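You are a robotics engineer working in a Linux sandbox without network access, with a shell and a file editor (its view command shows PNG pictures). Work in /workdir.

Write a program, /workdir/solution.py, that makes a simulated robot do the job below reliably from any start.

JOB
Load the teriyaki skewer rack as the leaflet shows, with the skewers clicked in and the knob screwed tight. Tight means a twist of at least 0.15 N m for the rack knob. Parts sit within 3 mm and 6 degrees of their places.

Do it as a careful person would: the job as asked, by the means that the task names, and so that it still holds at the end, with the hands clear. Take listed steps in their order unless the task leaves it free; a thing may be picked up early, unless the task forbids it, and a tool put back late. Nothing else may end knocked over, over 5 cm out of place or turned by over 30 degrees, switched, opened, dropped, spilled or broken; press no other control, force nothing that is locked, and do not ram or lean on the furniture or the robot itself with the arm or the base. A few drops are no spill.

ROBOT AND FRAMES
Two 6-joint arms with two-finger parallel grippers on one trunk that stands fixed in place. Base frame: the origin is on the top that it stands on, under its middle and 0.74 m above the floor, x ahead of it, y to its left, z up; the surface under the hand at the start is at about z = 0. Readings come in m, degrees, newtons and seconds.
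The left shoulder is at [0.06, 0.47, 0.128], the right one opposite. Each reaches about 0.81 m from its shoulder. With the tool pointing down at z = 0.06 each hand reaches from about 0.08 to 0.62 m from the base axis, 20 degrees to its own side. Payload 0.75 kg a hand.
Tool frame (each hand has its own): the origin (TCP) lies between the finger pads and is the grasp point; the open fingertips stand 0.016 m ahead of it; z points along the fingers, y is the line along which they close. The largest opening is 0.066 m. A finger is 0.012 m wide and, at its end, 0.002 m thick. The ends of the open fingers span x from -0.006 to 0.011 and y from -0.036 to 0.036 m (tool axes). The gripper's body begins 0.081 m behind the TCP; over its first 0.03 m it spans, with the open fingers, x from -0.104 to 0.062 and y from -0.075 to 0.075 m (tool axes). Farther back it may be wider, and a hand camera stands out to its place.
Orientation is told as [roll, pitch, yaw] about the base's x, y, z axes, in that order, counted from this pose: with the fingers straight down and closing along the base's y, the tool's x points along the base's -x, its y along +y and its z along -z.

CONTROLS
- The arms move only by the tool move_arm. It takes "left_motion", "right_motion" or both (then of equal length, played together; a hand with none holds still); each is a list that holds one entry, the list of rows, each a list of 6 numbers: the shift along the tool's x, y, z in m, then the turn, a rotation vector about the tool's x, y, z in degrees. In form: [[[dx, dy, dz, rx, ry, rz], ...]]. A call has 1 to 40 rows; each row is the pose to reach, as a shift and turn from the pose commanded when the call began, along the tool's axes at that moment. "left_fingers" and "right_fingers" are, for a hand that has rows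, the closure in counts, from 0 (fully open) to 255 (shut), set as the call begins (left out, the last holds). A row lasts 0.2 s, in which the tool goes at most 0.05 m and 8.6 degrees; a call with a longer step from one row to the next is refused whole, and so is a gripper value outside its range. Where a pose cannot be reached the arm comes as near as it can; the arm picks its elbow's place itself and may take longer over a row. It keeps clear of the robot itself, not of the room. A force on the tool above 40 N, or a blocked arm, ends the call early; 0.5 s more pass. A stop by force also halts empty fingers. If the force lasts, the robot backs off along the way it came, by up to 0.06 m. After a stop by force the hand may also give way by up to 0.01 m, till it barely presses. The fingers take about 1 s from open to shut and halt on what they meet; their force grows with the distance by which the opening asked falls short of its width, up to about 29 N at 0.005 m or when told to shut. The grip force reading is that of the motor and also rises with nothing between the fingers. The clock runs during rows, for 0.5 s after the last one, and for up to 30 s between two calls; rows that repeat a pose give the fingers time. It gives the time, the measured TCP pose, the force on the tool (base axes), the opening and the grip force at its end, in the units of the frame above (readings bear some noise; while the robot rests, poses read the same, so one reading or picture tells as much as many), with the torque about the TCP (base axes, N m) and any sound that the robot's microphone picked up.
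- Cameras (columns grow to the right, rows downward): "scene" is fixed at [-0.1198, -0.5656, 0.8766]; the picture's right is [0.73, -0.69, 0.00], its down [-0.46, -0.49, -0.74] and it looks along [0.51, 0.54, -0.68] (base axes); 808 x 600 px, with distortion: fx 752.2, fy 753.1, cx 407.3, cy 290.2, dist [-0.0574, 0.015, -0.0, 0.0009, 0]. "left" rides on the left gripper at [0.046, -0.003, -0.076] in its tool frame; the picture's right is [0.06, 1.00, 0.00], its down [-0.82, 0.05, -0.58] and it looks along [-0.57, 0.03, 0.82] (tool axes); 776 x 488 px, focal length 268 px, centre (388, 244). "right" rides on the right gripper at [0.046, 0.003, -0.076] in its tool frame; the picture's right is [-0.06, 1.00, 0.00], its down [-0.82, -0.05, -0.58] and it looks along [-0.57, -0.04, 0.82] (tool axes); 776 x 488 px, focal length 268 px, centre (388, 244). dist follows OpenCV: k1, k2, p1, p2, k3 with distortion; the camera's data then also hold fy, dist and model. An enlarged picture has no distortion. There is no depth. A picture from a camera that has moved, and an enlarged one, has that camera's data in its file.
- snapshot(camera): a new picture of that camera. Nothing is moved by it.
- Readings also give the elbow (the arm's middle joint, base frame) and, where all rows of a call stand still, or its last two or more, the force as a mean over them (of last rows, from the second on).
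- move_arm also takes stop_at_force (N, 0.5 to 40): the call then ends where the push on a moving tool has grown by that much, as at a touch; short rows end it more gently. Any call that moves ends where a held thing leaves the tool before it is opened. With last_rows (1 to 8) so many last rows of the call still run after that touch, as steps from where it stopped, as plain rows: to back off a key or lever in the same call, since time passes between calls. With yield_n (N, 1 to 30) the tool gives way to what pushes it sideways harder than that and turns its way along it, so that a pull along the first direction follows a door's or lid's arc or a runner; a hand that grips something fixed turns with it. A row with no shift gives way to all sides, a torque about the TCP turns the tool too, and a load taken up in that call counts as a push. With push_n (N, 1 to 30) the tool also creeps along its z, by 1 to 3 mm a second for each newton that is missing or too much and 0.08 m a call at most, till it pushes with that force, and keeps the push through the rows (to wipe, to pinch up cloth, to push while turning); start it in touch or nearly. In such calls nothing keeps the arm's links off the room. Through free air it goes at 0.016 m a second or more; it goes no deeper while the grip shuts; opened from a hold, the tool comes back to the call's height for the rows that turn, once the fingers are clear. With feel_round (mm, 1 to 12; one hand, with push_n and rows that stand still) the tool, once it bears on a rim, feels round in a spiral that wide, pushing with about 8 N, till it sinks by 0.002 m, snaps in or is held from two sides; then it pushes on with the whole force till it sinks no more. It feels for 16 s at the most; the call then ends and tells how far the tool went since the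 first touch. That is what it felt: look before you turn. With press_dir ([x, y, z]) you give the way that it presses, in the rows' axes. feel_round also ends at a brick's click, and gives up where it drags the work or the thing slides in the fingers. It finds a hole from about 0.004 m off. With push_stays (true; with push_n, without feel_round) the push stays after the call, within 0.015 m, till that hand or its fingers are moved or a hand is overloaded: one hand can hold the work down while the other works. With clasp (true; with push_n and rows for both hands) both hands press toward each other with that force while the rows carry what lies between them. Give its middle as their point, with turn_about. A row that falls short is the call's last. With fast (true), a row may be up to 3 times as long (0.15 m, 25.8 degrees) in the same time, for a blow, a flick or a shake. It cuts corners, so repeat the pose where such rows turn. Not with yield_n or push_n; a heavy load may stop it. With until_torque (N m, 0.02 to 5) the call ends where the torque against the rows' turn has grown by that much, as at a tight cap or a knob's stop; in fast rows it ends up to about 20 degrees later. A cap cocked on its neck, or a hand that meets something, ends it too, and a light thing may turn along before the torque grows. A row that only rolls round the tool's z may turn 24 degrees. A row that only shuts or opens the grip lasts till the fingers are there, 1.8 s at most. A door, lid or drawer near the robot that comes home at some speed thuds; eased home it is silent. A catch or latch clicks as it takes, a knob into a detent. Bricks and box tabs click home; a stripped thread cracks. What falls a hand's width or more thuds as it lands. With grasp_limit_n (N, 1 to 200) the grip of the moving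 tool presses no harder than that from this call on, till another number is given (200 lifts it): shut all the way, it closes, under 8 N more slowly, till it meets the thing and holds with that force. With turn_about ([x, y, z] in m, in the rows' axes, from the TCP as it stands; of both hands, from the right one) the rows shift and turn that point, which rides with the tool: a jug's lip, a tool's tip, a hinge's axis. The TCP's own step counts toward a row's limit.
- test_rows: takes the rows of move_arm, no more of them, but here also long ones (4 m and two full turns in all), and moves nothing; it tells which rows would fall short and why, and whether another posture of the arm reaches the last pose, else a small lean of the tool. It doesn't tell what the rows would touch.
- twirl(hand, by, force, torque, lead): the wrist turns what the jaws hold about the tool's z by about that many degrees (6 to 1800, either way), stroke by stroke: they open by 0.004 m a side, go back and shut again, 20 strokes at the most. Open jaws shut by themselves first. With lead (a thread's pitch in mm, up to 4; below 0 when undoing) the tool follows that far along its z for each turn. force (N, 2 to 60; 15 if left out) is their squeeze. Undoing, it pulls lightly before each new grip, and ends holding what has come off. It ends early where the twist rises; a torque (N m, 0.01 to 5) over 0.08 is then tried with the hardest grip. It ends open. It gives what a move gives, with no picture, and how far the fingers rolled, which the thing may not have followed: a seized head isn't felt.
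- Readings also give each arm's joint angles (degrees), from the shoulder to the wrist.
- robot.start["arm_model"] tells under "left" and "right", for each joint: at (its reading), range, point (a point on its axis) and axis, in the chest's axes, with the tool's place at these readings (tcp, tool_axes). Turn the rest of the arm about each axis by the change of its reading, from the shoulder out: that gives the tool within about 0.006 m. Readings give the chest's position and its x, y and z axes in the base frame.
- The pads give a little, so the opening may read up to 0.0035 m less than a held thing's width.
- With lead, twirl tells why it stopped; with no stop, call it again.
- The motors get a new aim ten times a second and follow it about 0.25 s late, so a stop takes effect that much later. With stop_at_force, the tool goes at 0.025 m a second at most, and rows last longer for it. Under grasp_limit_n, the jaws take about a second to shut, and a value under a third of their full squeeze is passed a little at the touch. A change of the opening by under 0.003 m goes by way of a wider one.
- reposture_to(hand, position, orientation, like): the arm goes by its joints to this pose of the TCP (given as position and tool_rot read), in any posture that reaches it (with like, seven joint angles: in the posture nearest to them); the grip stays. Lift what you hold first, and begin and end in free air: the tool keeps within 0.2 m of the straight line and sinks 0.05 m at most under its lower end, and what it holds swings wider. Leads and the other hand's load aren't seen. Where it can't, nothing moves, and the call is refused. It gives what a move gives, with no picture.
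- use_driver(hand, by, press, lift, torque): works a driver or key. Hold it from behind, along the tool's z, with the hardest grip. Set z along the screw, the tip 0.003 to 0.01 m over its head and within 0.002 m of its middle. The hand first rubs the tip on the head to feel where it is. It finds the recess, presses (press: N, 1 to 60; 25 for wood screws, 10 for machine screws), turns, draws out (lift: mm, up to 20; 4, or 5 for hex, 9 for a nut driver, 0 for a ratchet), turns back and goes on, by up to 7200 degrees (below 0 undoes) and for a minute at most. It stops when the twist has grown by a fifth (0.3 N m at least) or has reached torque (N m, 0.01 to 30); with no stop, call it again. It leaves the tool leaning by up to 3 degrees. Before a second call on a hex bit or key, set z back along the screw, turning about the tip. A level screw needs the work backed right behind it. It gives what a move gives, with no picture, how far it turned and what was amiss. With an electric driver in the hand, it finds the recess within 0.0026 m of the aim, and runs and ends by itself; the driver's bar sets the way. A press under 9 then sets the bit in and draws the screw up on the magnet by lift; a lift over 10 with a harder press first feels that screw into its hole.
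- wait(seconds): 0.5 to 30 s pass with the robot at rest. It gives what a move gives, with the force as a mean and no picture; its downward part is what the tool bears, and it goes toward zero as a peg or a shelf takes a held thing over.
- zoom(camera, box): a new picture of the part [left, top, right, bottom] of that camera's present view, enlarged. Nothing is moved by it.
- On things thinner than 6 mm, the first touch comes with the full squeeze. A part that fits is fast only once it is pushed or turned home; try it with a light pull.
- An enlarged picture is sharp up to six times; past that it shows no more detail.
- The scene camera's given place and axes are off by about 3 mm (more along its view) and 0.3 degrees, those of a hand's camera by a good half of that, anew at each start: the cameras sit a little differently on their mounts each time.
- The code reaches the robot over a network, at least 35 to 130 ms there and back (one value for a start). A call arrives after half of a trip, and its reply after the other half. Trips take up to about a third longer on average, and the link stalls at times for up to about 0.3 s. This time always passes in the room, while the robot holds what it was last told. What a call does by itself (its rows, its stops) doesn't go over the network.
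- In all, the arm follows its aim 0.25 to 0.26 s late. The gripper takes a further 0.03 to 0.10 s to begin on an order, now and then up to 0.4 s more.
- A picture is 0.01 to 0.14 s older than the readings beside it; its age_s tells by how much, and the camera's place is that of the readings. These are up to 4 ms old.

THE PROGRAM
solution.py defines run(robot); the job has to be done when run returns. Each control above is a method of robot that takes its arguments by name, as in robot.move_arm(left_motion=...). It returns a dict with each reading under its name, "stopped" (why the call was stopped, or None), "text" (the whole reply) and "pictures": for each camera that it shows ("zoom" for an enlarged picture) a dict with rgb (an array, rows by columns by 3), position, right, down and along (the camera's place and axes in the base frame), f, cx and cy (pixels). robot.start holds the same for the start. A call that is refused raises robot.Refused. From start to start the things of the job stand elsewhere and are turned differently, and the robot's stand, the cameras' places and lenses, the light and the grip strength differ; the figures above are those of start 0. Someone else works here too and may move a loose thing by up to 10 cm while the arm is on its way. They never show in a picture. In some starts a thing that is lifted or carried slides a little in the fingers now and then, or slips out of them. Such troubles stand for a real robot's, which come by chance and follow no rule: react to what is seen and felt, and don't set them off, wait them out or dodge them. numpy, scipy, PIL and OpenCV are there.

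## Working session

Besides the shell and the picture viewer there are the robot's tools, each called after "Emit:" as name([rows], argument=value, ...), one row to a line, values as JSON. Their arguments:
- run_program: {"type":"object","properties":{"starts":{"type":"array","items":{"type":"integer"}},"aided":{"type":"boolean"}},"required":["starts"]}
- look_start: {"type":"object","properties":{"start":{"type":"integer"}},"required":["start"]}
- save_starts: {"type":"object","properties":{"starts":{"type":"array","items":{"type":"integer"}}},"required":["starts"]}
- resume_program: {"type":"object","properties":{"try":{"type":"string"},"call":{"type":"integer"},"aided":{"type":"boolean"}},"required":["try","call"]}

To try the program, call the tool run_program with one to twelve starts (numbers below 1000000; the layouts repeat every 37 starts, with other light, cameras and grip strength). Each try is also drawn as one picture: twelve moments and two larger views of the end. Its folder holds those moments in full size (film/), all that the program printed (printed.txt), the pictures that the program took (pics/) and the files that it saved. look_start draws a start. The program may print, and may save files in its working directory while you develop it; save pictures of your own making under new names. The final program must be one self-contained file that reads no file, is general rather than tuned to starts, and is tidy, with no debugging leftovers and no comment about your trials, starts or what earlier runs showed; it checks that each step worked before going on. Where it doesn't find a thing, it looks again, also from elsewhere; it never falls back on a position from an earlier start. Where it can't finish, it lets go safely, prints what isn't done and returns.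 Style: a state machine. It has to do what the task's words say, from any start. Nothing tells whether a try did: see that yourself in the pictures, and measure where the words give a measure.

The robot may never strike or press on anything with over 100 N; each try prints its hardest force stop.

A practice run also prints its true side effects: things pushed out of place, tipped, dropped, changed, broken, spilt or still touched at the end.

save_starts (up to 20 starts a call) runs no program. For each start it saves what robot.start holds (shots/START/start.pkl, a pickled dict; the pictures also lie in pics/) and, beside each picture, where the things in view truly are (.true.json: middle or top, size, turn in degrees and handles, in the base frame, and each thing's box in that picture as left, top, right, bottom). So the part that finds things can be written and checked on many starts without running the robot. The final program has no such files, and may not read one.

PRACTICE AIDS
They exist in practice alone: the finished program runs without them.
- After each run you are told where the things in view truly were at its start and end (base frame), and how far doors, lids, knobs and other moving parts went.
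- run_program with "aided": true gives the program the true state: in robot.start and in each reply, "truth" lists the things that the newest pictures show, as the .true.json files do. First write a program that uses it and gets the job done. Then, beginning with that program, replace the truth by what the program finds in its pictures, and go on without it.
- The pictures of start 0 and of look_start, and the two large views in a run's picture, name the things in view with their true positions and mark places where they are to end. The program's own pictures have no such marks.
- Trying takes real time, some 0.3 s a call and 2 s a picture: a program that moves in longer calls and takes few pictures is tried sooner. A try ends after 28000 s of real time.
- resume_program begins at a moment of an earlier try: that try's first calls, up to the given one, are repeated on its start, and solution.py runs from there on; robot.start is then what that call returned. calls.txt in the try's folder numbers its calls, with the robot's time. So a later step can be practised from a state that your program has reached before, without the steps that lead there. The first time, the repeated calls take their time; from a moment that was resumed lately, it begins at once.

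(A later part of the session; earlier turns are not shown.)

```bash
cd /workdir/dev; sed -n 1,600p p3_task.py
```

```text
def measure(kind, views, guess, within):
    """The place of a mark in space, from views taken side by side."""
    least, kind = 0.43 if kind is BROCCOLI else 0.2, kind._replace(hues=None)
    guess = max((guess + rise * UP for rise in (0, -0.008, 0.008)),
                key=lambda level: sum(find(view, kind, level, within)[1] for view in views))
    for _ in range(2):
        places, scores = zip(*(find(view, kind, guess, within) for view in views))
        eyes = np.array([view.eye for view in views])
        rays = unit(np.array(places) - eyes)
        place = meet(eyes, rays)[0]
        miss = np.linalg.norm(np.cross(place - eyes, rays), axis=1).max()
        note('measure', kind.name, place * 1e3, np.array(scores), round(miss * 1e3, 2))
        if min(scores) < least or miss > 0.0015 or abs(place[2] - guess[2]) > 0.02:
            raise Setback(f"the {kind.name} cannot be measured")
        guess = place
    return guess


def appearances(kind, view, guess):
    """How a standing part may look. A ferrule shows the rim of its hole, or its own foot, or neither."""
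    if kind is not SKEWER:
        return [kind]
    sunk, bare = (find(view, looks._replace(hues=None), guess, 0.016)[1] for looks in (SKEWER, BARE_FERRULE))
    return [SKEWER if sunk > 1.4 * bare else BARE_FERRULE, FERRULE]


def stance(kind, views, guess, hiders):
    """The mark and the axis of a part that stands, or of a compact one whichever way it lies."""
    centre, axis, share = guess - kind.height / 2 * UP, UP, 0.0
    if kind.outline and (kind is not MUSHROOM or any(any(find_blobs(view, kind, guess, 0.02)) for view in views)):
        centre, axis, share = fit_body(kind, views, centre, hiders)
        note('fit', centre * 1e3, 'tilt', round(np.degrees(np.arccos(axis[2]))), round(bearing(axis)), round(share, 2))
    if axis[2] > (0.68 if kind is BROCCOLI else 0.5) or share < 0.35:
        pairs = itertools.combinations(views, 2)
        for pair, looks in itertools.product(pairs, appearances(kind, views[0], guess)):
            with contextlib.suppress(Setback):
                mark = measure(looks, pair, guess, 0.016)
                overturned = kind is KNOB and find(pair[0], KNOB_HOLE, mark, 0.002)[1] > 0.25
                return (mark - kind.height * UP, -UP) if overturned else (mark, UP)
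    if share < 0.35:
        raise Setback(f"the {kind.name} cannot be measured")
    if kind is BROCCOLI:
        axis = unit(at_height(axis, min(axis[2], RESTING_SLOPE * np.hypot(*axis[:2]))))
    return centre + kind.height / 2 * axis, axis


def flat_stance(views, part):
    """The mark and the axis of a skewer that lies flat, from views on either side of it."""
    normals, levels = [], []
    for view in views:
        mark, yaw, _ = find_flat_skewer(view, part.mark, 0.025, part.yaw + np.arange(-9, 9.1, 0.75))
        foot, top, score = find_rod(view, mark + 0.01 * toward(yaw), mark + 0.12 * toward(yaw), (0.012, 0.016))
        note('flat', mark * 1e3, yaw, score)
        if score < 0.25:
            raise Setback("the skewer cannot be measured")
        normals.append(unit(np.cross(foot - view.eye, top - view.eye)))
        levels.append(normals[-1] @ view.eye)
    along = unit(np.cross(*normals))
    middle = np.linalg.solve([*normals, along], [*levels, along @ (foot + top) / 2])
    return max(((*find_ferrule(views, middle + np.outer(np.arange(-0.18, 0.18, 0.001), axis)), axis)
                for axis in (along, -along)), key=lambda option: option[0])[1:]


# -------------------------------------------------------------------- rack

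def column(foot, height, radius):
    """An upright obstacle as a pile of balls."""
    return [np.r_[foot + z * UP, radius] for z in np.arange(height - radius, -radius, -0.008)]


def easel_balls(points):
    """The leaflet's easel, which leans back behind the rack, as a wall of balls behind the points seen on it."""
    x, y, z = points[(points[:, 2] > 0.04) & (np.abs(points[:, 0] - 0.61) < 0.14)].T
    if len(x) < 30:
        return []
    foot = x - EASEL_LEAN * z
    on = np.abs(foot - np.median(foot)) < 0.025
    line, ends = np.polyfit(y[on], foot[on], 1), np.percentile(y[on], (1, 99))
    return [np.r_[np.polyval(line, y) + EASEL_LEAN * z + 0.033, y, z, 0.03]
            for y in np.linspace(*ends, 16) for z in np.arange(0, 0.27, 0.02)]


class Rack:
    """Where the rack stands and what is on it. Heights count from the sockets' tops."""

    def __init__(self, arm):
        self.arm = arm
        self.centre = self.seats = self.stud = None
        self.yaw = 0.0
        self.loads = [[], [], []]
        self.braced = self.capped = False

    def pile_top(self, seat):
        return self.seats[seat] + sum(kind.height for kind in self.loads[seat][1:]) * UP

    def topmost(self, seat):
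        """The kind and the mark of the uppermost thing over a socket."""
        if self.braced:
            return EYELET, self.seats[seat] + (HUB_TOP - SPIDER.level + EYELET.level) * UP
        return self.loads[seat][-1] if self.loads[seat][1:] else SOCKET, self.pile_top(seat)

    def balls(self):
        balls = column(self.centre, HUB_TOP - SPIDER.height, 0.009) + column(self.centre, STUD_TOP, 0.004)
        balls += [np.r_[self.centre + 0.097 * toward(angle) - 0.009 * UP, 0.005] for angle in range(0, 360, 6)]
        for seat, load in enumerate(self.loads):
            balls += column(self.seats[seat], 0.004, SOCKET.radius)
            if load:
                pile = (self.pile_top(seat) - self.centre)[2] + 0.004 * (len(load) > 1)
                balls += column(self.seats[seat], ROD_LENGTH, SKEWER.radius) + column(self.seats[seat], pile, 0.021)
        return balls

    def hiders(self):
        """The balls of the post and of what stands in the sockets."""
        if self.centre is None or self.seats is None:
            return []
        return [ball for ball in self.balls() if ball[2] > self.centre[2] - 0.005]

    def opening_near(self, place):
        """The roomiest spot of the tray, between two sockets, on the side of a place."""
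        spots = self.centre - 0.069 * toward(self.yaw + SEAT_BEARINGS)
        return at_height(min(spots, key=lambda spot: apart(spot, place)), place[2])

    def sight(self):
        """Finds the tray near where it last stood, then measures it and all that stands on it."""
        arm = self.arm
        arm.watch(self.centre, height=SURVEY_HEIGHT)
        self.centre, score = find(arm.look(), TRAY, self.centre, 0.15)
        if score < 0.2:
            self.centre = None
            raise Setback("the rack is not where it was")
        views = []
        for aside in (-0.07, 0.07):
            arm.watch(self.centre, aside=aside)
            views.append(arm.look_closely(self.centre, 0.105))
        self.centre = measure(TRAY, views, self.centre, 0.012)
        self.find_seats(views)
        if self.braced:
            self.sight_hub()
        else:
            self.sight_rods()

    def find_seats(self, views):
        self.stud, self.seats = self.centre, np.tile(self.centre, (3, 1))
        votes = 0j
        for view, seat in itertools.product(views, range(3)):
            marks = find_all(view, *self.topmost(seat), 0.07, 0.15)
            for place, score in [mark for mark in marks if abs(apart(mark[0], self.centre) - SEAT_CIRCLE) < 0.005][:3]:
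                votes += score ** 3 * np.exp(3j * np.radians(bearing(place - self.centre) - SEAT_BEARINGS[0]))
        self.yaw += wrap(np.degrees(np.angle(votes)) / 3 - self.yaw, 120)
        self.seats = self.centre + SEAT_CIRCLE * toward(self.yaw + SEAT_BEARINGS)
        note('rack', self.centre * 1e3, round(self.yaw, 2), round(abs(votes), 2))

    def follow(self, view):
        """Finds the moved rack in a single view, for when the hand is not free."""
        centre, score = find(view, TRAY, self.centre, 0.12)
        if score < 0.2:
            raise Setback("the rack has been moved")
        self.centre = find(view, TRAY, centre, 0.005)[0]
        self.find_seats([view])

    def sight_rods(self):
        for seat, load in enumerate(self.loads):
            if load:
                self.sight_rod(seat)

    def sight_rod(self, seat):
        """Moves a seat to right under the tip of its skewer."""
        top = self.seats[seat] + (ROD_LENGTH - 0.008) * UP
        foot = at_height(top, max(self.pile_top(seat)[2] + 0.003, top[2] - 0.08))
        eyes, rays = [], []
        for aside in (-0.055, 0.055):
            self.arm.watch((foot + top) / 2, -0.015, aside)
            view = self.arm.look_closely([foot, top], 0.012)
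            _, tip, score = find_rod(view, foot, top, (0.005, 0.006))
            note('rod', seat, (_ - foot) * 1e3, (tip - top) * 1e3, round(score, 2))
            if score < 0.25:
                raise Setback("a skewer does not stand in its socket")
            eyes.append(at_height(view.eye, tip[2]))
            rays.append(unit(tip - eyes[-1]))
        self.seats[seat, :2] = meet(np.array(eyes), np.array(rays))[0][:2]
        self.stud = self.seats.mean(axis=0)
        note('seat', seat, (self.seats[seat] - top)[:2] * 1e3)

    def sight_hub(self):
        """Measures the spider's hub and the stud in it, or the knob; returns how far that is above its place."""
        hub, views = self.stud + HUB_TOP * UP, []
        for aside in (-0.025, 0.025):
            self.arm.watch(hub + 0.011 * UP, aside=aside)
            views.append(self.arm.look_closely([hub, hub + KNOB.height * UP], 0.024))
        self.capped = max(find(views[0], KNOB, hub + (KNOB.height + rise) * UP, 0.007)[1] for rise in (0, 0.006)) > 0.2
        kind, guess = (KNOB, hub + KNOB.height * UP) if self.capped else (SPIDER, hub)
        top = tip = measure(kind, views, guess, 0.006)
        if not self.capped:
            tip = np.mean([find(view, STUD, top + (STUD_TOP - HUB_TOP) * UP, 0.0017)[0] for view in views], axis=0)
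        note('hub', (top - guess) * 1e3, (tip - top) * 1e3)
        self.stud = at_height(tip, self.stud[2] if self.capped else top[2] - HUB_TOP)
        return top[2] - guess[2]

    def check_place(self, view):
        """The loaded rack has to show one of its topmost things in its place."""
        scores = [find(view, *self.topmost(seat), 0.004)[1] for seat in range(3)]
        note('tops', np.array(scores))
        if max(scores) < 0.25:
            raise Setback("the rack has been moved")


class Grasp(NamedTuple):
    """A way to hold a part."""
    heading: float
    tilt: float
    hold: float
    lean: float = 0.0       # the change of tilt that sets the part upright

    @property
    def axes(self):
        return attitude(self.heading, self.tilt)

    def pose(self, mark, rise=0.0):
        return mark + (self.hold + rise) * UP, self.axes

    def viewpoints(self, mark):
        tcp, axes = self.pose(mark)
        return [(tcp + axes @ [0, side * (0.026 + 0.15 * self.hold), -0.06], axes) for side in (-1, 1)]


def rescue_grasps(part, axis, radial):
    """Grasps for a part as it lies, each with its TCP; those that can set it upright come first."""
    kind, options = part.kind, []
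    headings = np.arange(0, 360, 15) + (radial if axis[2] > 0.99 else bearing(axis))
    holds, widest = [kind.hold], (-38, 50) if kind is BROCCOLI else (-52, 68)
    if kind is SPIDER:
        headings = part.yaw + SEAT_BEARINGS
    if kind is SKEWER:
        headings, holds, widest = headings[::12], [kind.hold, 0.1, 0.075, 0.05], (-90, 100)
    tops = [axis, -axis] if kind in (CHICKEN, PINEAPPLE) else [axis]
    for top, heading, tilt, hold in itertools.product(tops, headings, range(-40, 51, 10), holds):
        lean = np.degrees(np.arctan2(top @ toward(heading), top[2]))
        grasp = Grasp(heading, tilt, hold, np.clip(tilt + lean, *widest) - tilt)
        left = np.degrees(np.arccos(min(attitude(heading, tilt + grasp.lean)[2] @ grasp.axes.T @ top, 1)))
        if kind is SKEWER:
            position = part.mark + hold * axis - 0.009 * grasp.axes[:, 2]
        else:
            position = part.mark - kind.height / 2 * axis + 0.004 * UP - 0.006 * grasp.axes[:, 2]
            position[2] = max(position[2], part.mark[2] + kind.hold if axis[2] > 0.9 else 0.0)
        strain = ((tilt - 10) ** 2 + (tilt + grasp.lean - 10) ** 2) / 500 + abs(wrap(heading - radial)) / 30
        if left < 3 or kind is not SKEWER:
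            options.append((left + strain - 60 * hold, grasp, position))
    return [option[1:] for option in sorted(options, key=lambda option: option[0])]


# --------------------------------------------------------------------- job

LAYERS = (SKEWER, CHICKEN, MUSHROOM, CHICKEN, PINEAPPLE, BROCCOLI)
SPINS = (0, 25, -25, 50, -50, 75, -75, 100, -100, 125, -125, 145, -145)
SURVEY_HEIGHT = 0.26
PATIENCE = 12
PITCH = 0.001
THREAD = 6 * 360        # degrees from the stud's tip to the knob's seat
TIGHT = 0.15            # N m beyond the wrist's own friction
WRIST_FRICTION = 0.1    # N m, until it has been measured

# Poses for calibration as x, y, z, tilt, spin, roll, and the places that cover each arm's part of the table.
TOURS = {
    "left": [(0.25, 0.42, 0.30, -10, 0, 0), (0.36, 0.44, 0.30, -15, 0, 0), (0.34, 0.33, 0.28, 0, -50, 0),
             (0.22, 0.30, 0.26, 10, 20, 0), (0.22, 0.22, 0.24, 25, 50, 0), (0.30, 0.20, 0.30, -15, 0, 0),
             (0.30, 0.17, 0.26, 0, 40, 20), (0.30, 0.17, 0.26, 0, 40, -20), (0.33, 0.15, 0.25, 0, 130, 0),
             (0.33, 0.15, 0.25, 0, 70, 0), (0.28, 0.05, 0.24, 15, 50, 0), (0.25, 0.07, 0.24, 0, -20, 0)],
    "right": [(0.28, -0.40, 0.28, 0, 0, 0), (0.22, -0.30, 0.26, 15, -40, 0), (0.30, -0.25, 0.28, -15, 0, 0),
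              (0.30, -0.17, 0.26, 0, -40, 20), (0.30, -0.17, 0.26, 0, -40, -20), (0.33, -0.15, 0.25, 0, -130, 0),
              (0.33, -0.12, 0.25, 0, -70, 0), (0.28, -0.05, 0.24, 20, -40, 0), (0.28, -0.12, 0.24, 0, 20, 0)]}
SURVEYS = {
    "left": [(0.21, 0.12), (0.37, 0.13), (0.42, 0.30), (0.48, 0.45), (0.31, 0.45), (0.2, 0.43), (0.24, 0.31)],
    "right": [(0.25, -0.04), (0.39, -0.04), (0.39, -0.19), (0.25, -0.19)]}
OUTSKIRTS = {"left": [(0.1, 0.25), (0.1, 0.05)], "right": [(0.11, -0.15)]}

# What the hands keep off, as balls: the neighbouring workplaces on both sides, and the robot's mast.
KEEP_OFF = ([np.r_[x, y, 0.02, 0.05] for x in np.arange(0.2, 0.55, 0.04) for y in (-0.33, 0.63)]
            + [np.r_[0, 0, z, 0.065 if z < 0.1 else 0.03] for z in np.arange(0.02, 0.3, 0.03)])


class Job:
    """The state machine. Each state does one stage, checks it, and returns the next state."""

    def __init__(self, robot):
        self.left, self.right = Arm(robot, "left"), Arm(robot, "right")
        self.arm = self.left
        self.rack = Rack(self.left)
        self.steps = [(kind, seat) for kind in LAYERS for seat in range(3)] + [(SPIDER, None), (KNOB, None)]
        self.sightings, self.laid_out, self.easel = [], [], []
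        self.doubted, self.unsearched = [], []
        self.part = self.grasp = self.held = self.troubled = None
        self.twists, self.turned = [WRIST_FRICTION] * 8, 0
< truncated lines 295-344 >
....kind is not SKEWER)
        far_off = part.fallen and not (0.03 < part.mark[0] < 0.53 and -0.28 < part.mark[1] < 0.55)
        return not (in_hole or far_off or self.hidden(part.mark, view))

    def astray(self, part):
        return part.fallen or all(apart(part.mark, other.mark) > 0.03
                                  for other in self.laid_out if other.kind is part.kind)

    def needed(self):
        return sum(kind is self.kind for kind, _ in self.steps)

    def doubts(self, part):
        """How often a part at this place has been tried in vain."""
        return sum(apart(part.mark, place) < 0.025 for place in self.doubted)

    def none_missing(self):
        return sum(not self.doubts(part) for part in self.loose_parts()) >= self.needed()

    def loose_parts(self):
        """Sighted parts of the kind that is due. One that has gone astray comes first, else the handiest."""
        taken = [seat for seat, load in zip(self.rack.seats, self.rack.loads) if load]
        parts = [part for part in self.sightings
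                 if part.kind is self.kind and (part.fallen or all(apart(part.mark, seat) > 0.02 for seat in taken))]
        missing = sum(not self.astray(part) for part in parts) < self.needed() and self.setbacks < PATIENCE / 2
        home = self.rack.centre if self.kind is SKEWER else self.left.shoulder
        return sorted(parts, key=lambda part: (self.doubts(part), self.astray(part) != missing, apart(part.mark, home)))

    def take_on(self, part):
        """Makes a part the one in work; it counts as unseen until it is set down or sighted again."""
        self.part, self.sightings = part, [other for other in self.sightings if other is not part]

    def arms_for(self, place):
        """The arms that may reach a place, the better one first."""
        arms = [arm for arm, reach in ((self.left, 0.58), (self.right, 0.68)) if apart(place, arm.shoulder) < reach]
        return (arms if apart(place, self.left.shoulder) < 0.5 or place[1] > 0.02 else arms[::-1]) or [self.left]

    def balls(self, *more):
        """All known obstacles but the part in work."""
        block = [np.r_[at_height(part.mark, 0), SKEWER.level] for part in self.laid_out
                 if part.kind is SKEWER and part.mark[2] > SKEWER.height + 0.003]
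        balls = self.rack.balls() + self.easel + block + list(more)
        for kind, mark, _, fallen in self.sightings:
            if apart(mark, self.part.mark) > 0.02 or fallen != self.part.fallen:
                balls += column(mark, ROD_LENGTH if kind is SKEWER and not fallen else 0.001, kind.radius)
        return np.array(balls)

    def plan_grasp(self):
        """A grasp with which the left arm can take the part to the rack; setbacks vary the heading."""
        arm, kind, mark, balls = self.left, self.kind, self.part.mark, self.balls()
        radial = arm.heading_to(mark)
        spins = wrap(self.part.yaw + SEAT_BEARINGS - radial) if kind is SPIDER else SPINS
        for tilt in kind.tilts:
            if arm.reaches(*Grasp(radial, tilt, kind.hold).pose(mark, 0.05)) and self.plan_delivery(tilt):
                for spin in sorted(spins, key=lambda spin: abs(spin - (0, 0, 50, -50)[self.setbacks % 4])):
                    grasp = Grasp(radial + spin, tilt, kind.hold)
                    poses = grasp.viewpoints(mark) + [grasp.pose(mark, 0.05), grasp.pose(mark)]
                    if arm.can_take(arm.route(*poses[0]) + poses, kind.opening, balls):
                        return grasp
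        return None

    def free_spots(self):
        """Level places handy to the left arm: where food has lain, or on the bare table."""
        food = [part.mark - part.kind.height * UP for part in self.laid_out if part.kind in FOODS]
        bare = [np.r_[x, y, 0] for x in np.arange(0.15, 0.3, 0.025) for y in np.arange(-0.02, 0.3, 0.025)]
        spots = [spot for spot in bare if all(apart(spot, other) > 0.07 for other in food if other[2] > 0.004)]
        if self.kind is SPIDER:
            spots = [at_height(part.mark, 0) for part in self.laid_out if part.kind is SPIDER]
        spots = [spot for spot in spots + food * (self.kind in FOODS)
                 if 0.24 < apart(spot, self.left.shoulder) < 0.585 and apart(spot, self.arm.shoulder) < 0.6
                 and apart(spot, self.rack.centre) > TRAY.radius + 0.04
                 and all(apart(spot, part.mark) > 0.055 for part in self.sightings)]
        return sorted(spots, key=lambda spot: 3 * max(apart(spot, self.left.shoulder), 0.42)
                      - 3 * min(apart(spot, self.rack.centre), 0.23) + apart(spot, self.arm.tcp)
                      - 3 * min([apart(spot, part.mark) for part in self.sightings] + [0.1])
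                      - 60 * spot[2] * (self.arm is self.right and abs(self.grasp.lean) < 1))

    def plan_delivery(self, tilt):
        """The tool's axes over the rack and, for food, how low the TCP can go there."""
        rack, kind, balls = self.rack, self.kind, self.balls()
        target = rack.stud if self.seat is None else rack.seats[self.seat]
        radial = self.use(self.left).heading_to(target)
        spins = sorted(wrap(rack.yaw + SEAT_BEARINGS - radial), key=abs) if kind is SPIDER else SPINS
        if kind in FOODS:
            lowest = rack.pile_top(self.seat)[2] + kind.height + kind.hold + 0.006
            heights = np.maximum(lowest, target[2] + np.array([0.095, 0.11, 0.125, 0.145]))
        else:
            heights = [target[2] + kind.hold + (0 if kind is SKEWER else HUB_TOP)]
        balls = balls[np.linalg.norm(balls[:, :2] - target[:2], axis=1) > 0.005]
        for height, spin in itertools.product(heights, spins):
            axes = attitude(radial + spin, tilt)
            poses = self.left.route(target, axes) + [(at_height(target, z), axes) for z in (TRAVEL_HEIGHT, height)]
            if self.left.can_take(poses, kind.opening, balls):
                return axes, height
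        return None

    def delivery(self):
        plan = self.plan_delivery(self.grasp.tilt)
        if not plan:
            raise Setback("the rack is out of reach with this grasp")
        return plan

    def tcp_for(self, mark, axes):
        """Where the TCP has to be for the held part's mark to be at a place."""
        return mark - axes @ self.held

    def look_at_held(self, also=()):
        """A picture of the held part, how far its mark shows from its place in the tool's frame, and the score."""
        view = self.arm.look_closely([self.arm.tcp + self.arm.axes @ self.held, *also], 0.024)
        guess = view.tcp + view.tool_axes @ self.held
        looks = self.kind._replace(surround=(), hues=None)
        marks = [(view.eye + (mark - view.eye) / depth, score) for depth in (1, 1.07)
                 for mark, score in find_all(view, looks, view.eye + depth * (guess - view.eye), 0.009)]
        mark, score = max(marks, key=lambda found: found[1] - 10 * apart(found[0], guess), default=(guess, 0.0))
        note('held', self.held * 1e3, (mark - guess) @ view.tool_axes * 1e3, round(score, 2), self.arm.gap)
        return view, (mark - guess) @ view.tool_axes, score

    def shift_held(self, shift, upright):
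        """Moves the held part's place to where it shows; a share of that comes from sliding up or down."""
        self.held = self.held + shift
        ray = self.held - self.arm.mount(self.arm.errors)[0]
        ray = -ray / (self.arm.axes[2] @ ray)
        slant = ray + self.arm.axes[2]
        self.held = self.held - upright * (shift @ slant) / (slant @ slant) * ray
        if upright == 1: note('SLID', -shift @ slant / (slant @ slant) * 1e3)  # note

    def confirm_hold(self, also=()):
        """Renews the held part's place. One that has slid down shows shifted toward the camera."""
        view, shift, score = self.look_at_held(also)
        if score < 0.2 or not self.holding():
            raise Setback(f"the {self.kind.name} has slid in the fingers")
        self.shift_held(shift, shift[0] > 0.0012 + 0.007 * self.kind.hold)
        return view

    def holding(self):
        return self.held is not None and self.kind.gaps[0] < self.arm.gap < self.kind.gaps[1]

    def close_on_part(self):
        arm = self.arm
        arm.grip(0, grasp_limit_n=self.kind.squeeze)
        self.held = (self.part.mark - arm.tcp) @ arm.axes * [1, 0, 1]

    def carry(self, place, axes):
        """Takes the hand over a place; a hanging skewer goes round whatever stands tall."""
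        arm, goal = self.arm, at_height(place, TRAVEL_HEIGHT)
        if self.kind is SKEWER:
            start = at_height(arm.tcp, TRAVEL_HEIGHT)
            tall = np.array([at_height(ball, TRAVEL_HEIGHT) for ball in self.balls() if ball[2] > 0.1])
            corners = [arm.above((start + goal) / 2 + [x, y, 0], axes)[0]
                       for x, y in itertools.product(np.linspace(-0.14, 0.14, 15), repeat=2)]
            arm.travel(max(corners, key=lambda corner: min(
                0.035, off_segment(tall, start, corner).min(), off_segment(tall, corner, goal).min())
                - 0.02 * (apart(start, corner) + apart(corner, goal))), axes, step=0.015)
        arm.travel(goal, axes, step=0.02)

    def let_go(self):
        arm = self.arm
        arm.grip(arm.gap + 0.016)
        self.held = None
        arm.move(arm.above(arm.tcp, arm.axes, min(arm.tcp[2] + 0.04, SURVEY_HEIGHT)), step=0.01, learn=0)
        arm.travel(arm.tcp, attitude(heading_of(arm.axes), np.clip(tilt_of(arm.axes), 0, 30)), step=0.02)

    def search_places(self):
        """Where to look and with which arm: first round the trouble, and from other places each time."""
        rack, origin = self.rack, self.arm.tcp if self.troubled is None else self.troubled
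        nearest, shift = self.arms_for(origin)[0], 0.025 * min(self.setbacks // 2, 2) * toward(137 * self.setbacks)
        places = [(arm, at_height(place, 0)) for arm in (self.left, self.right)
                  for place in SURVEYS[arm.side] + OUTSKIRTS[arm.side]]
        if rack.centre is not None:
            places += [(nearest, origin)] + [(self.left, 2.2 * rack.centre - 1.2 * seat) for seat in rack.seats]
        places.sort(key=lambda entry: apart(entry[1], origin) + 0.1 * (entry[0] is not nearest))
        return [(arm, place + shift) for arm, place in places]

    def on_pile(self):
        """Whether the piece that is due shows on its skewer."""
        mark = self.rack.pile_top(self.seat) + self.kind.height * UP
        for aside in (0.0, 0.05, -0.05):
            self.use(self.left).watch(mark, aside=aside)
            place, score = find(self.arm.look_closely(mark, 0.035), self.kind, mark, 0.006)
            note('pile', (place - mark) * 1e3, round(score, 2))
            if score > 0.2:
                return True
        return False

    def look_round(self, place, along=None):
        """Views of a place from four sides, the clear ones first, or from both sides of a long thing."""
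        arm, views = self.arm, []
        for angle in (90, -90, 180, 0) if along is None else along - arm.heading_to(place) + np.array([90, -90]):
            arm.watch(place, *0.075 * toward(angle)[:2])
            views.append(arm.look_closely(place, 0.05 if along is None else 0.1))
        return sorted(views, key=lambda view: sum(self.hidden(place + 0.012 * toward(angle), view)
                                                  for angle in range(0, 360, 60)))

    def take_up(self, axis, balls):
        """Lifts the part as it lies, if there is room. At need the fingers may brush what is low and loose."""
        arm = self.arm
        options = rescue_grasps(self.part, axis, arm.heading_to(self.part.mark))
        for slack, (grasp, position) in itertools.product((0, 0.002, 0.005), options):
            poses, opening = arm.descent(position, grasp.axes), self.kind.opening - 0.009 * (slack > 0)
            if arm.can_take(poses, opening, balls - np.outer(balls[:, 2] < 0.06, [0, 0, 0, slack])):
                note('rescue', np.array(grasp), 'spin', round(wrap(grasp.heading - arm.heading_to(position))), slack)
                self.grasp = grasp
                arm.move(*poses[:-1], gap=opening, step=0.02)
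                arm.come_down(position + 0.025 * UP, grasp.axes, tolerance=0.0015)
                arm.lower(position, grasp.axes, push=14)
                arm.look()  # note
                self.close_on_part()
                note('gripped', (arm.tcp - position) * 1e3, arm.gap, np.degrees(arm.joints))
                if arm.gap < min(self.kind.gaps[0], 0.01):
                    raise Setback(f"the fingers have missed the {self.kind.name}")
                arm.move((arm.tcp + 0.06 * UP, grasp.axes), step=0.006, learn=0)
                return True
        return False

    def draw_out(self, axis, balls):
        """Slides a piece that lies cramped in the tray to where there is room, with the shut fingers on its top."""
        arm, kind = self.arm, self.kind
        centre = self.part.mark - kind.height / 2 * axis
        top = centre + np.interp(abs(axis[2]), (0.8, 1), (0.9 * kind.radius, kind.height / 2)) * UP
        goal = self.rack.opening_near(top)
        if not kind.outline or apart(top, self.rack.centre) > TRAY.radius or apart(top, goal) < 0.005:
            return False
        inward = bearing(self.rack.centre - goal)
        for beyond, tilt, veer, spin in itertools.product(
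                (0.01, 0.005, 0), (20, 30, 10, 40, 50), (0, 15, -15, 30, -30), (0, 180, 90, -90)):
            axes = attitude(inward + veer, tilt, spin)
            corner = min(FINGERTIP_CORNERS @ axes.T, key=lambda corner: corner[2]) + beyond * unit(goal - top)
            start, end = top - corner, goal - corner
            poses = arm.descent(start, axes)
            if arm.can_take(poses + [(end, axes)], 0, balls - np.outer(balls[:, 2] < 0.06, [0, 0, 0, 0.005])):
                note('draw', top * 1e3, goal * 1e3, beyond, tilt, veer, spin)
                arm.move(*poses[:-1], gap=0, step=0.02)
                arm.come_down(start + 0.012 * UP, axes)
                arm.lower(start - 0.012 * UP, axes, push=8)
                arm.look()  # note
                arm.move((at_height(end, arm.tcp[2] - 0.003), axes), step=0.003, learn=0)
                note('drawn', (arm.tcp - end) * 1e3, arm.force)
                arm.look()  # note
                arm.move((arm.tcp + 0.06 * UP, axes), step=0.01, learn=0)
                return True
        return False

    def look_for_it(self, place):
        """The state that follows when the part has been left at a place."""
        self.use(self.left)
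        self.scan(place, 0.1, aside=0.03)
        self.troubled, self.unsearched = place, []
        return self.choose_part if self.none_missing() else self.search

    # ---- states

    def start(self):
        for arm in (self.left, self.right):
            arm.travel(arm.tcp, arm.axes, 0.3)
        return self.calibrate_arms

    def calibrate_arms(self):
        for arm in (self.right, self.left):
```

```bash
cd /workdir/dev; sed -n 600,975p p3_task.py
```

```text
        for arm in (self.right, self.left):
            if arm.errors.any():
                continue
            views = []
            for *position, tilt, spin, roll in TOURS[self.use(arm).side]:
                arm.move((position, attitude(arm.heading_to(position), tilt, spin, roll)))
                views.append(arm.look())
            points = calibrate(arm, views)
            if len(points) < 60:
                arm.errors = np.zeros_like(arm.errors)
                raise Setback("the camera shows too little to calibrate the arm")
            arm.cast, self.easel = colour_cast(views), easel_balls(points)
            note('easel', *self.easel[:1], *self.easel[-1:])
            note('calibrated', arm.side, arm.errors.tolist(), arm.cast.tolist())
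            for place in SURVEYS[arm.side]:
                self.scan(place, 0.12)
            self.laid_out = [part for part in self.sightings if not part.fallen]
        return self.sight_rack

    def sight_rack(self):
        if self.rack.centre is None:
            return self.search
        self.use(self.left)
        self.rack.sight()
        if self.rack.capped:
            return self.regrip_knob
        if self.none_missing():
            return self.choose_part
        return self.next_step() if self.kind in FOODS and self.on_pile() else self.search

    def search(self):
        """Looks for the rack or for missing parts. It goes on where it left off, if a find came to nothing."""
        rack_lost = self.rack.centre is None
        self.unsearched = self.unsearched or self.search_places()
        while self.unsearched:
            arm, place = self.unsearched.pop(0)
            self.use(arm)
            self.scan(place, 0.12)
            if rack_lost and self.rack.centre is not None:
                self.unsearched = []
                return self.sight_rack
            if not rack_lost and self.none_missing():
                return self.choose_part
        if rack_lost or not self.loose_parts():
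            raise Setback(f"no {'rack' if rack_lost else self.kind.name} is to be seen")
        self.setbacks += 1
        return self.choose_part

    def choose_part(self):
        if self.setbacks >= PATIENCE:
            return self.finish
        if not self.loose_parts():
            return self.search
        part = self.part = self.loose_parts()[0]
        self.grasp = None if part.fallen or (self.astray(part) and self.kind is not SKEWER) else self.plan_grasp()
        return self.approach if self.grasp else self.inspect

    def approach(self):
        """Makes sure that the part still stands there, and measures it from close by."""
        arm, grasp, expected = self.use(self.left), self.grasp, self.part
        note('grasp', arm.side, expected.mark * 1e3, grasp.tilt, round(grasp.heading - arm.heading_to(expected.mark)))
        self.take_on(expected)
        self.scan(expected.mark, 0.085 if self.kind is SPIDER else 0.045, aside=0.04 * (self.kind is SKEWER))
        there = [part for part in self.loose_parts()
                 if apart(part.mark, expected.mark) < 0.03 and (self.kind in FOODS or not part.fallen)]
        if not there:
            self.doubted.append(expected.mark)
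            raise Setback(f"the {self.kind.name} is not where it was")
        if abs(wrap(there[0].yaw - expected.yaw, 120)) > 8:
            raise Setback(f"the {self.kind.name} has been turned")
        self.take_on(there[0])
        viewpoints, views = grasp.viewpoints(self.part.mark), []
        arm.travel(*viewpoints[0], gap=self.kind.opening)
        for pose in viewpoints:
            arm.move(pose)
            views.append(arm.look_closely(self.part.mark, 0.032))
        mark, axis = stance(self.kind, views, self.part.mark, [])
        if self.kind is SKEWER and not self.setbacks:
            level = at_height(mark, self.rack.centre[2] + SKEWER.level - TRAY.level)
            mark = np.mean([find(view, SKEWER, level, 0.006)[0] for view in views], axis=0)
        if axis[2] < 1:
            return self.inspect
        self.part = self.part._replace(mark=mark)
        return self.pick

    def pick(self):
        arm, grasp, mark = self.arm, self.grasp, self.part.mark
        arm.move(grasp.pose(mark, 0.05), learn=0.5)
        arm.come_down(*grasp.pose(mark))
        note('at grasp', (arm.tcp - grasp.pose(mark)[0]) * 1e3, arm.force)
        self.close_on_part()
        if not self.holding():
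            raise Setback(f"the fingers have missed the {self.kind.name}")
        if self.kind is SKEWER and apart(mark, self.rack.seats[self.seat]) < 0.006:
            arm.lower(arm.tcp - 0.02 * UP, grasp.axes, push=22)
            self.let_go()
            return self.check_skewer
        _, shift, score = self.look_at_held()
        if score > 0.25 and self.kind in FOODS:
            self.shift_held(shift, 1 - 0.002 / max(abs(shift[0]), 0.002))
        elif score > 0.25 and np.linalg.norm(shift) < 0.004:
            self.shift_held(shift, 0)
        arm.move((arm.tcp + 0.045 * UP, grasp.axes), step=0.006, learn=0)
        return {SKEWER: self.seat_skewer, SPIDER: self.seat_spider, KNOB: self.seat_knob}.get(self.kind, self.thread)

    def inspect(self):
        """Looks from several sides at a part that has fallen or lies out of the way, and takes it up."""
        part, marks = self.part, []
        self.take_on(part)
        for arm in self.arms_for(part.mark):
            self.use(arm)
            try:
                if self.kind is SKEWER and part.fallen:
                    mark, axis = flat_stance(self.look_round(part.mark + 0.06 * toward(part.yaw), part.yaw), part)
                else:
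                    mark, axis = stance(self.kind, self.look_round(part.mark), part.mark, self.rack.hiders())
            except Setback:
                break
            note('stance', arm.side, mark * 1e3, axis)
            marks.append(mark)
            self.part, balls = part._replace(mark=mark), self.balls(*KEEP_OFF) + np.r_[mark - marks[0], 0]
            if self.take_up(axis, balls):
                return self.put_down
            if self.draw_out(axis, balls):
                self.setbacks += 1
                return self.look_for_it(self.rack.opening_near(mark))
        self.doubted.append(part.mark)
        return self.choose_part if self.none_missing() else self.search

    def put_down(self):
        """Sets the held part on a free spot, as nearly upright as the wrist allows."""
        arm, grasp, balls = self.arm, self.grasp, self.balls(*KEEP_OFF)
        self.setbacks += 1
        for share, spot, spin in itertools.product((1, 0.7, 0), self.free_spots(), SPINS):
            heading = arm.heading_to(spot) + spin
            carried, axes = attitude(heading, grasp.tilt), attitude(heading, grasp.tilt + share * grasp.lean)
            position = spot + max(0.024, grasp.hold + self.kind.height) * UP
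            lowest = at_height(spot, max(position[2] - 0.016, arm.least_height(axes)))
            position[2] = max(position[2], lowest[2])
            poses = [arm.above(spot, axes), (position + 0.06 * UP, axes), (position, axes)]
            if arm.can_take(arm.route(spot, carried) + poses, arm.gap + 0.016, balls):
                note('put', spot * 1e3, spin, share)
                self.carry(spot, carried)
                arm.move(*poses[:-1], step=0.02)
                resting = np.clip(self.tcp_for(spot + self.kind.height * UP, axes)[2], lowest[2], position[2])
                with contextlib.suppress(Setback):
                    arm.come_down(position + 0.018 * UP, axes, tolerance=0.003)
                    if not arm.lower(at_height(spot, resting), axes, push=8):
                        arm.lower(lowest, axes, push=4.5)
                arm.look()  # note
                note('set down', (arm.tcp - position) * 1e3, np.degrees(arm.joints))
                self.let_go()
                self.laid_out.append(Sighting(self.kind, spot + self.kind.height * UP))
                return self.look_for_it(spot)
        self.carry(self.part.mark - grasp.axes @ self.held, grasp.axes)
        arm.lower(self.part.mark - grasp.axes @ self.held, grasp.axes)
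        self.let_go()
        raise Setback(f"there is no free spot for the {self.kind.name}")

    def seat_skewer(self):
        arm, rack = self.arm, self.rack
        for _ in range(3):
            axes, _ = self.delivery()
            socket = rack.seats[self.seat]
            self.carry(self.tcp_for(socket, axes), axes)
            view = self.confirm_hold([socket])
            if view.holds(view.project(socket + 0.008 * toward(np.arange(0, 360, 45)))).all():
                socket, score = find(view, SOCKET, socket, 0.005)
                note('socket', (socket - rack.seats[self.seat]) * 1e3, round(score, 2))
                if score < 0.25:
                    rack.follow(arm.look())
                    continue
            position = self.tcp_for(socket, axes)
            arm.come_down(position + 0.036 * UP, axes, tolerance=0.003)
            if arm.probe(position + SKEWER.height * UP, axes, 0.009, 0.002, 7) and not arm.heard_snap():
                arm.lower(position - 0.022 * UP, axes, push=22)
            note('in socket', (arm.tcp - position) * 1e3, arm.force)
            if arm.heard_snap():
                self.let_go()
                return self.check_skewer
        raise Setback("the skewer does not click in")

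    def check_skewer(self):
        state = self.next_step()
        self.rack.sight_rods()
        return state

    def thread(self):
        """Passes a piece over the skewer's tip and takes it as far down as the hand has room."""
        arm, kind = self.arm, self.kind
        tip = self.rack.seats[self.seat] + ROD_LENGTH * UP
        axes, lowest = self.delivery()
        self.carry(self.tcp_for(tip, axes), axes)
        self.confirm_hold()
        foot, top = tip - 0.055 * UP, tip - 0.025 * UP
        found = find_rod(arm.look_closely([foot, top], 0.012), foot, top, (0.003, 0.003))
        note('rod ahead', (found[0] - foot) * 1e3, (found[1] - top) * 1e3, round(found[2], 2))
        if found[2] < 0.25:
            raise Setback("the rack has been moved")
        entry = self.tcp_for(tip + kind.height * UP, axes)
        if not arm.probe(entry, axes, 0.0105, 0.0025, 7):
            raise Setback("the piece does not pass the tip")
        for z in np.linspace(arm.tcp[2], lowest, 5)[1:]:
            arm.move((at_height(entry, z), axes), step=0.005, learn=0)
            note('  down', (arm.tcp - at_height(entry, z)) * 1e3, arm.force)
            if arm.tcp[2] > z + 0.004:
                break
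        if arm.tcp[2] > entry[2] - 0.02:
            raise Setback("the piece sticks on the tip")
        self.let_go()
        return self.check_pile

    def check_pile(self):
        if not self.on_pile():
            raise Setback(f"the {self.kind.name} is not on its skewer")
        return self.next_step()

    def seat_spider(self):
        """Turns the spider's eyelets over the skewers' tips and lets it down on the stud."""
        arm, rack = self.arm, self.rack
        hub = rack.stud + HUB_TOP * UP
        yaw = rack.yaw + np.mean(wrap(bearing((rack.seats - rack.stud).T) - SEAT_BEARINGS - rack.yaw))
        axes, _ = self.delivery()
        for _ in range(2):
            self.carry(hub, axes)
            self.confirm_hold()
            view = arm.look()
            rack.check_place(view)
            hanging = view.tcp + view.tool_axes @ self.held
            spokes, score = find_spokes(view, hanging)
            if score < 0.22:
                raise Setback("the spider hangs askew")
            hanging, lean = fit_spider(view, hanging, spokes)
            self.held = (hanging - view.tcp) @ view.tool_axes
            axes = turn(UP * np.radians(wrap(yaw - spokes, 120))) @ lean.T @ view.tool_axes
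            note('spokes', wrap(yaw - spokes, 120), score, self.held * 1e3, np.degrees(turn_vector(lean)))
            position = self.tcp_for(hub, axes)
            if arm.probe(position + 0.0285 * UP, axes, 0.016, 0.0012, 9):
                arm.lower(position - 0.01 * UP, axes)
            note('spider', (arm.tcp - position) * 1e3, arm.force)
            if arm.tcp[2] < position[2] + 0.006:
                self.let_go()
                return self.check_spider
        raise Setback("the spider does not go down")

    def check_spider(self):
        self.rack.braced = True
        state = self.next_step()
        self.rack.sight_hub()
        return state

    def seat_knob(self):
        """Sights the hub past the held knob, feels how high the stud is, then lets it into the knob's hole."""
        arm, rack = self.arm, self.rack
        hub, heading = rack.stud + HUB_TOP * UP, arm.heading_to(rack.stud)
        axes = attitude(heading, self.grasp.tilt)
        self.carry(hub + 0.02 * toward(heading), axes)
        if find(self.confirm_hold([hub]), SPIDER, hub, 0.0035)[1] < 0.18:
            raise Setback("the rack has been moved")
        entry = self.tcp_for(rack.stud + (STUD_TOP + KNOB.height) * UP, axes)
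        beside = entry + 0.006 * axes[:, 1]
        arm.come_down(beside + 0.007 * UP, axes)
        arm.lower(beside - 0.009 * UP, axes, push=9)
        note('stud felt', (arm.tcp - entry) * 1e3)
        rack.capped, self.twists, self.turned = True, [WRIST_FRICTION] * 8, 0
        if not arm.probe(at_height(entry, arm.tcp[2]), axes, 0.0038, 0.0012, 14):
            rack.capped = False
            raise Setback("the knob does not find the stud")
        rack.stud = at_height(arm.tcp + arm.axes @ (self.held * [1, 0, 1]), rack.stud[2])
        return self.turn_knob

    def stroke(self):
        """The first and last heading of a tightening stroke, as wide as the reach allows."""
        position = at_height(self.rack.stud, TRAVEL_HEIGHT)
        radial = self.left.heading_to(position)
        half = max(spin for spin in range(0, 151, 10)
                   if spin == 0 or self.left.reaches(position, attitude(radial + spin, self.grasp.tilt)))
        return radial + half, radial - half

    def is_tight(self):
        """The twist has to pass the mark by far twice, or by less several times, since its reading is coarse."""
        return np.clip(np.array(self.twists) - np.median(self.twists) - TIGHT, 0, 0.1).sum() > 0.19

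    def turn_knob(self):
        """One stroke: in long steps while the knob runs free, in short ones near its seat and once it bites."""
        arm, rack, (first, last) = self.arm, self.rack, self.stroke()
        starting = not self.turned and abs(wrap(heading_of(arm.axes) - first)) > 10
        if starting:
            first = (first + last) / 2
        heading, gap, short_steps = first, arm.gap, 0
        while heading > last and arm.gap > gap - 0.0012 and not self.is_tight():
            step = min(4 if short_steps > 0 else 75 if self.turned < THREAD - 200 else 12, heading - last)
            heading, self.turned, short_steps = heading - step, self.turned + step, short_steps - 1
            position = at_height(rack.stud, arm.tcp[2] - (0.002 if self.turned < 600 else step / 360 * PITCH))
            try:
                arm.move((position, attitude(heading, self.grasp.tilt)), learn=0, until_torque=0.28)
            except Setback:
                heading, short_steps = heading + wrap(heading_of(arm.axes) - heading), 6
            rack.stud = rack.stud + step / 300 * at_height(arm.tcp - rack.stud, 0)
            self.twists.append(arm.reply["left_ft_torque"][2])
            note('twist', self.turned, round(self.twists[-1] - np.median(self.twists), 2), (arm.tcp - rack.stud) * 1e3, arm.force, arm.gap)
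            if self.twists[-1] > np.median(self.twists) + 0.07:
                short_steps = max(short_steps, 2)
        if self.is_tight() and starting:
            self.swing(2 * first - last)
            rack.capped = False
            raise Setback("the knob is cocked on the stud")
        return self.check_knob if self.is_tight() else self.regrip_knob

    def swing(self, end):
        """Turns the hand about the stud to a heading, the way that the wrist has open."""
        arm = self.arm
        position = at_height(self.rack.stud, arm.tcp[2])
        start = arm.heading_to(position) + wrap(heading_of(arm.axes) - arm.heading_to(position))
        arm.move(*[(position, attitude(heading, self.grasp.tilt)) for heading in np.linspace(start, end, 4)[1:]])

    def regrip_knob(self):
        arm, (first, last) = self.arm, self.stroke()
        rise = max(THREAD - self.turned, 0) / 360 * PITCH
        position = self.rack.stud + (HUB_TOP + rise + KNOB.height + KNOB.hold) * UP
        axes = attitude(first, self.grasp.tilt)
        arm.grip(KNOB.opening)
        if arm.tcp[2] < position[2] + 0.01:
            self.swing(first)
        else:
            arm.travel(position, axes)
        arm.come_down(position, axes, tolerance=0.0018)
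        arm.grip(0)
        if not KNOB.gaps[0] < arm.gap < KNOB.gaps[1] or self.turned > 3600 * (self.setbacks + 1):
            raise Setback("the knob does not come tight")
        return self.turn_knob

    def check_knob(self):
        self.arm.grip(0)
        self.let_go()
        if self.rack.sight_hub() > 0.004:
            raise Setback("the knob is not down on the spider")
        print(f"The knob is down and tightened with {max(self.twists) - np.median(self.twists):.2f} N m.")
        return self.next_step()

    def next_step(self):
        kind, seat = self.steps.pop(0)
        if seat is not None:
            self.rack.loads[seat].append(kind)
        self.setbacks, self.doubted, self.unsearched = 0, [], []
        return self.choose_part if self.steps else self.finish

    def recover(self):
        """Sets down what is still held; then the rack and the parts are sighted afresh."""
        self.troubled, self.unsearched = self.arm.tcp, []
        if self.held is not None and not self.rack.capped:
            self.arm.grip(0)
            if self.arm.gap > min(self.kind.gaps[0], 0.01) and self.setbacks < PATIENCE + 2:
                self.put_down()
        self.let_go()
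        return self.calibrate_arms if self.setbacks < PATIENCE else self.finish

    def finish(self):
        self.park()
        return None


def run(robot):
    job = Job(robot)
    state = job.start
    while state and job.setbacks < PATIENCE + 3:
        try:
            state = state()
        except (Setback, robot.Refused, ValueError, cv2.error) as trouble:
            print(f"{state.__name__}: {trouble}")
            job.setbacks += 1
            state = job.recover
    if job.steps:
        job.arm.grip(FULL_GAP)
        print("Not done:", ", ".join(kind.name for kind, _ in job.steps))
```

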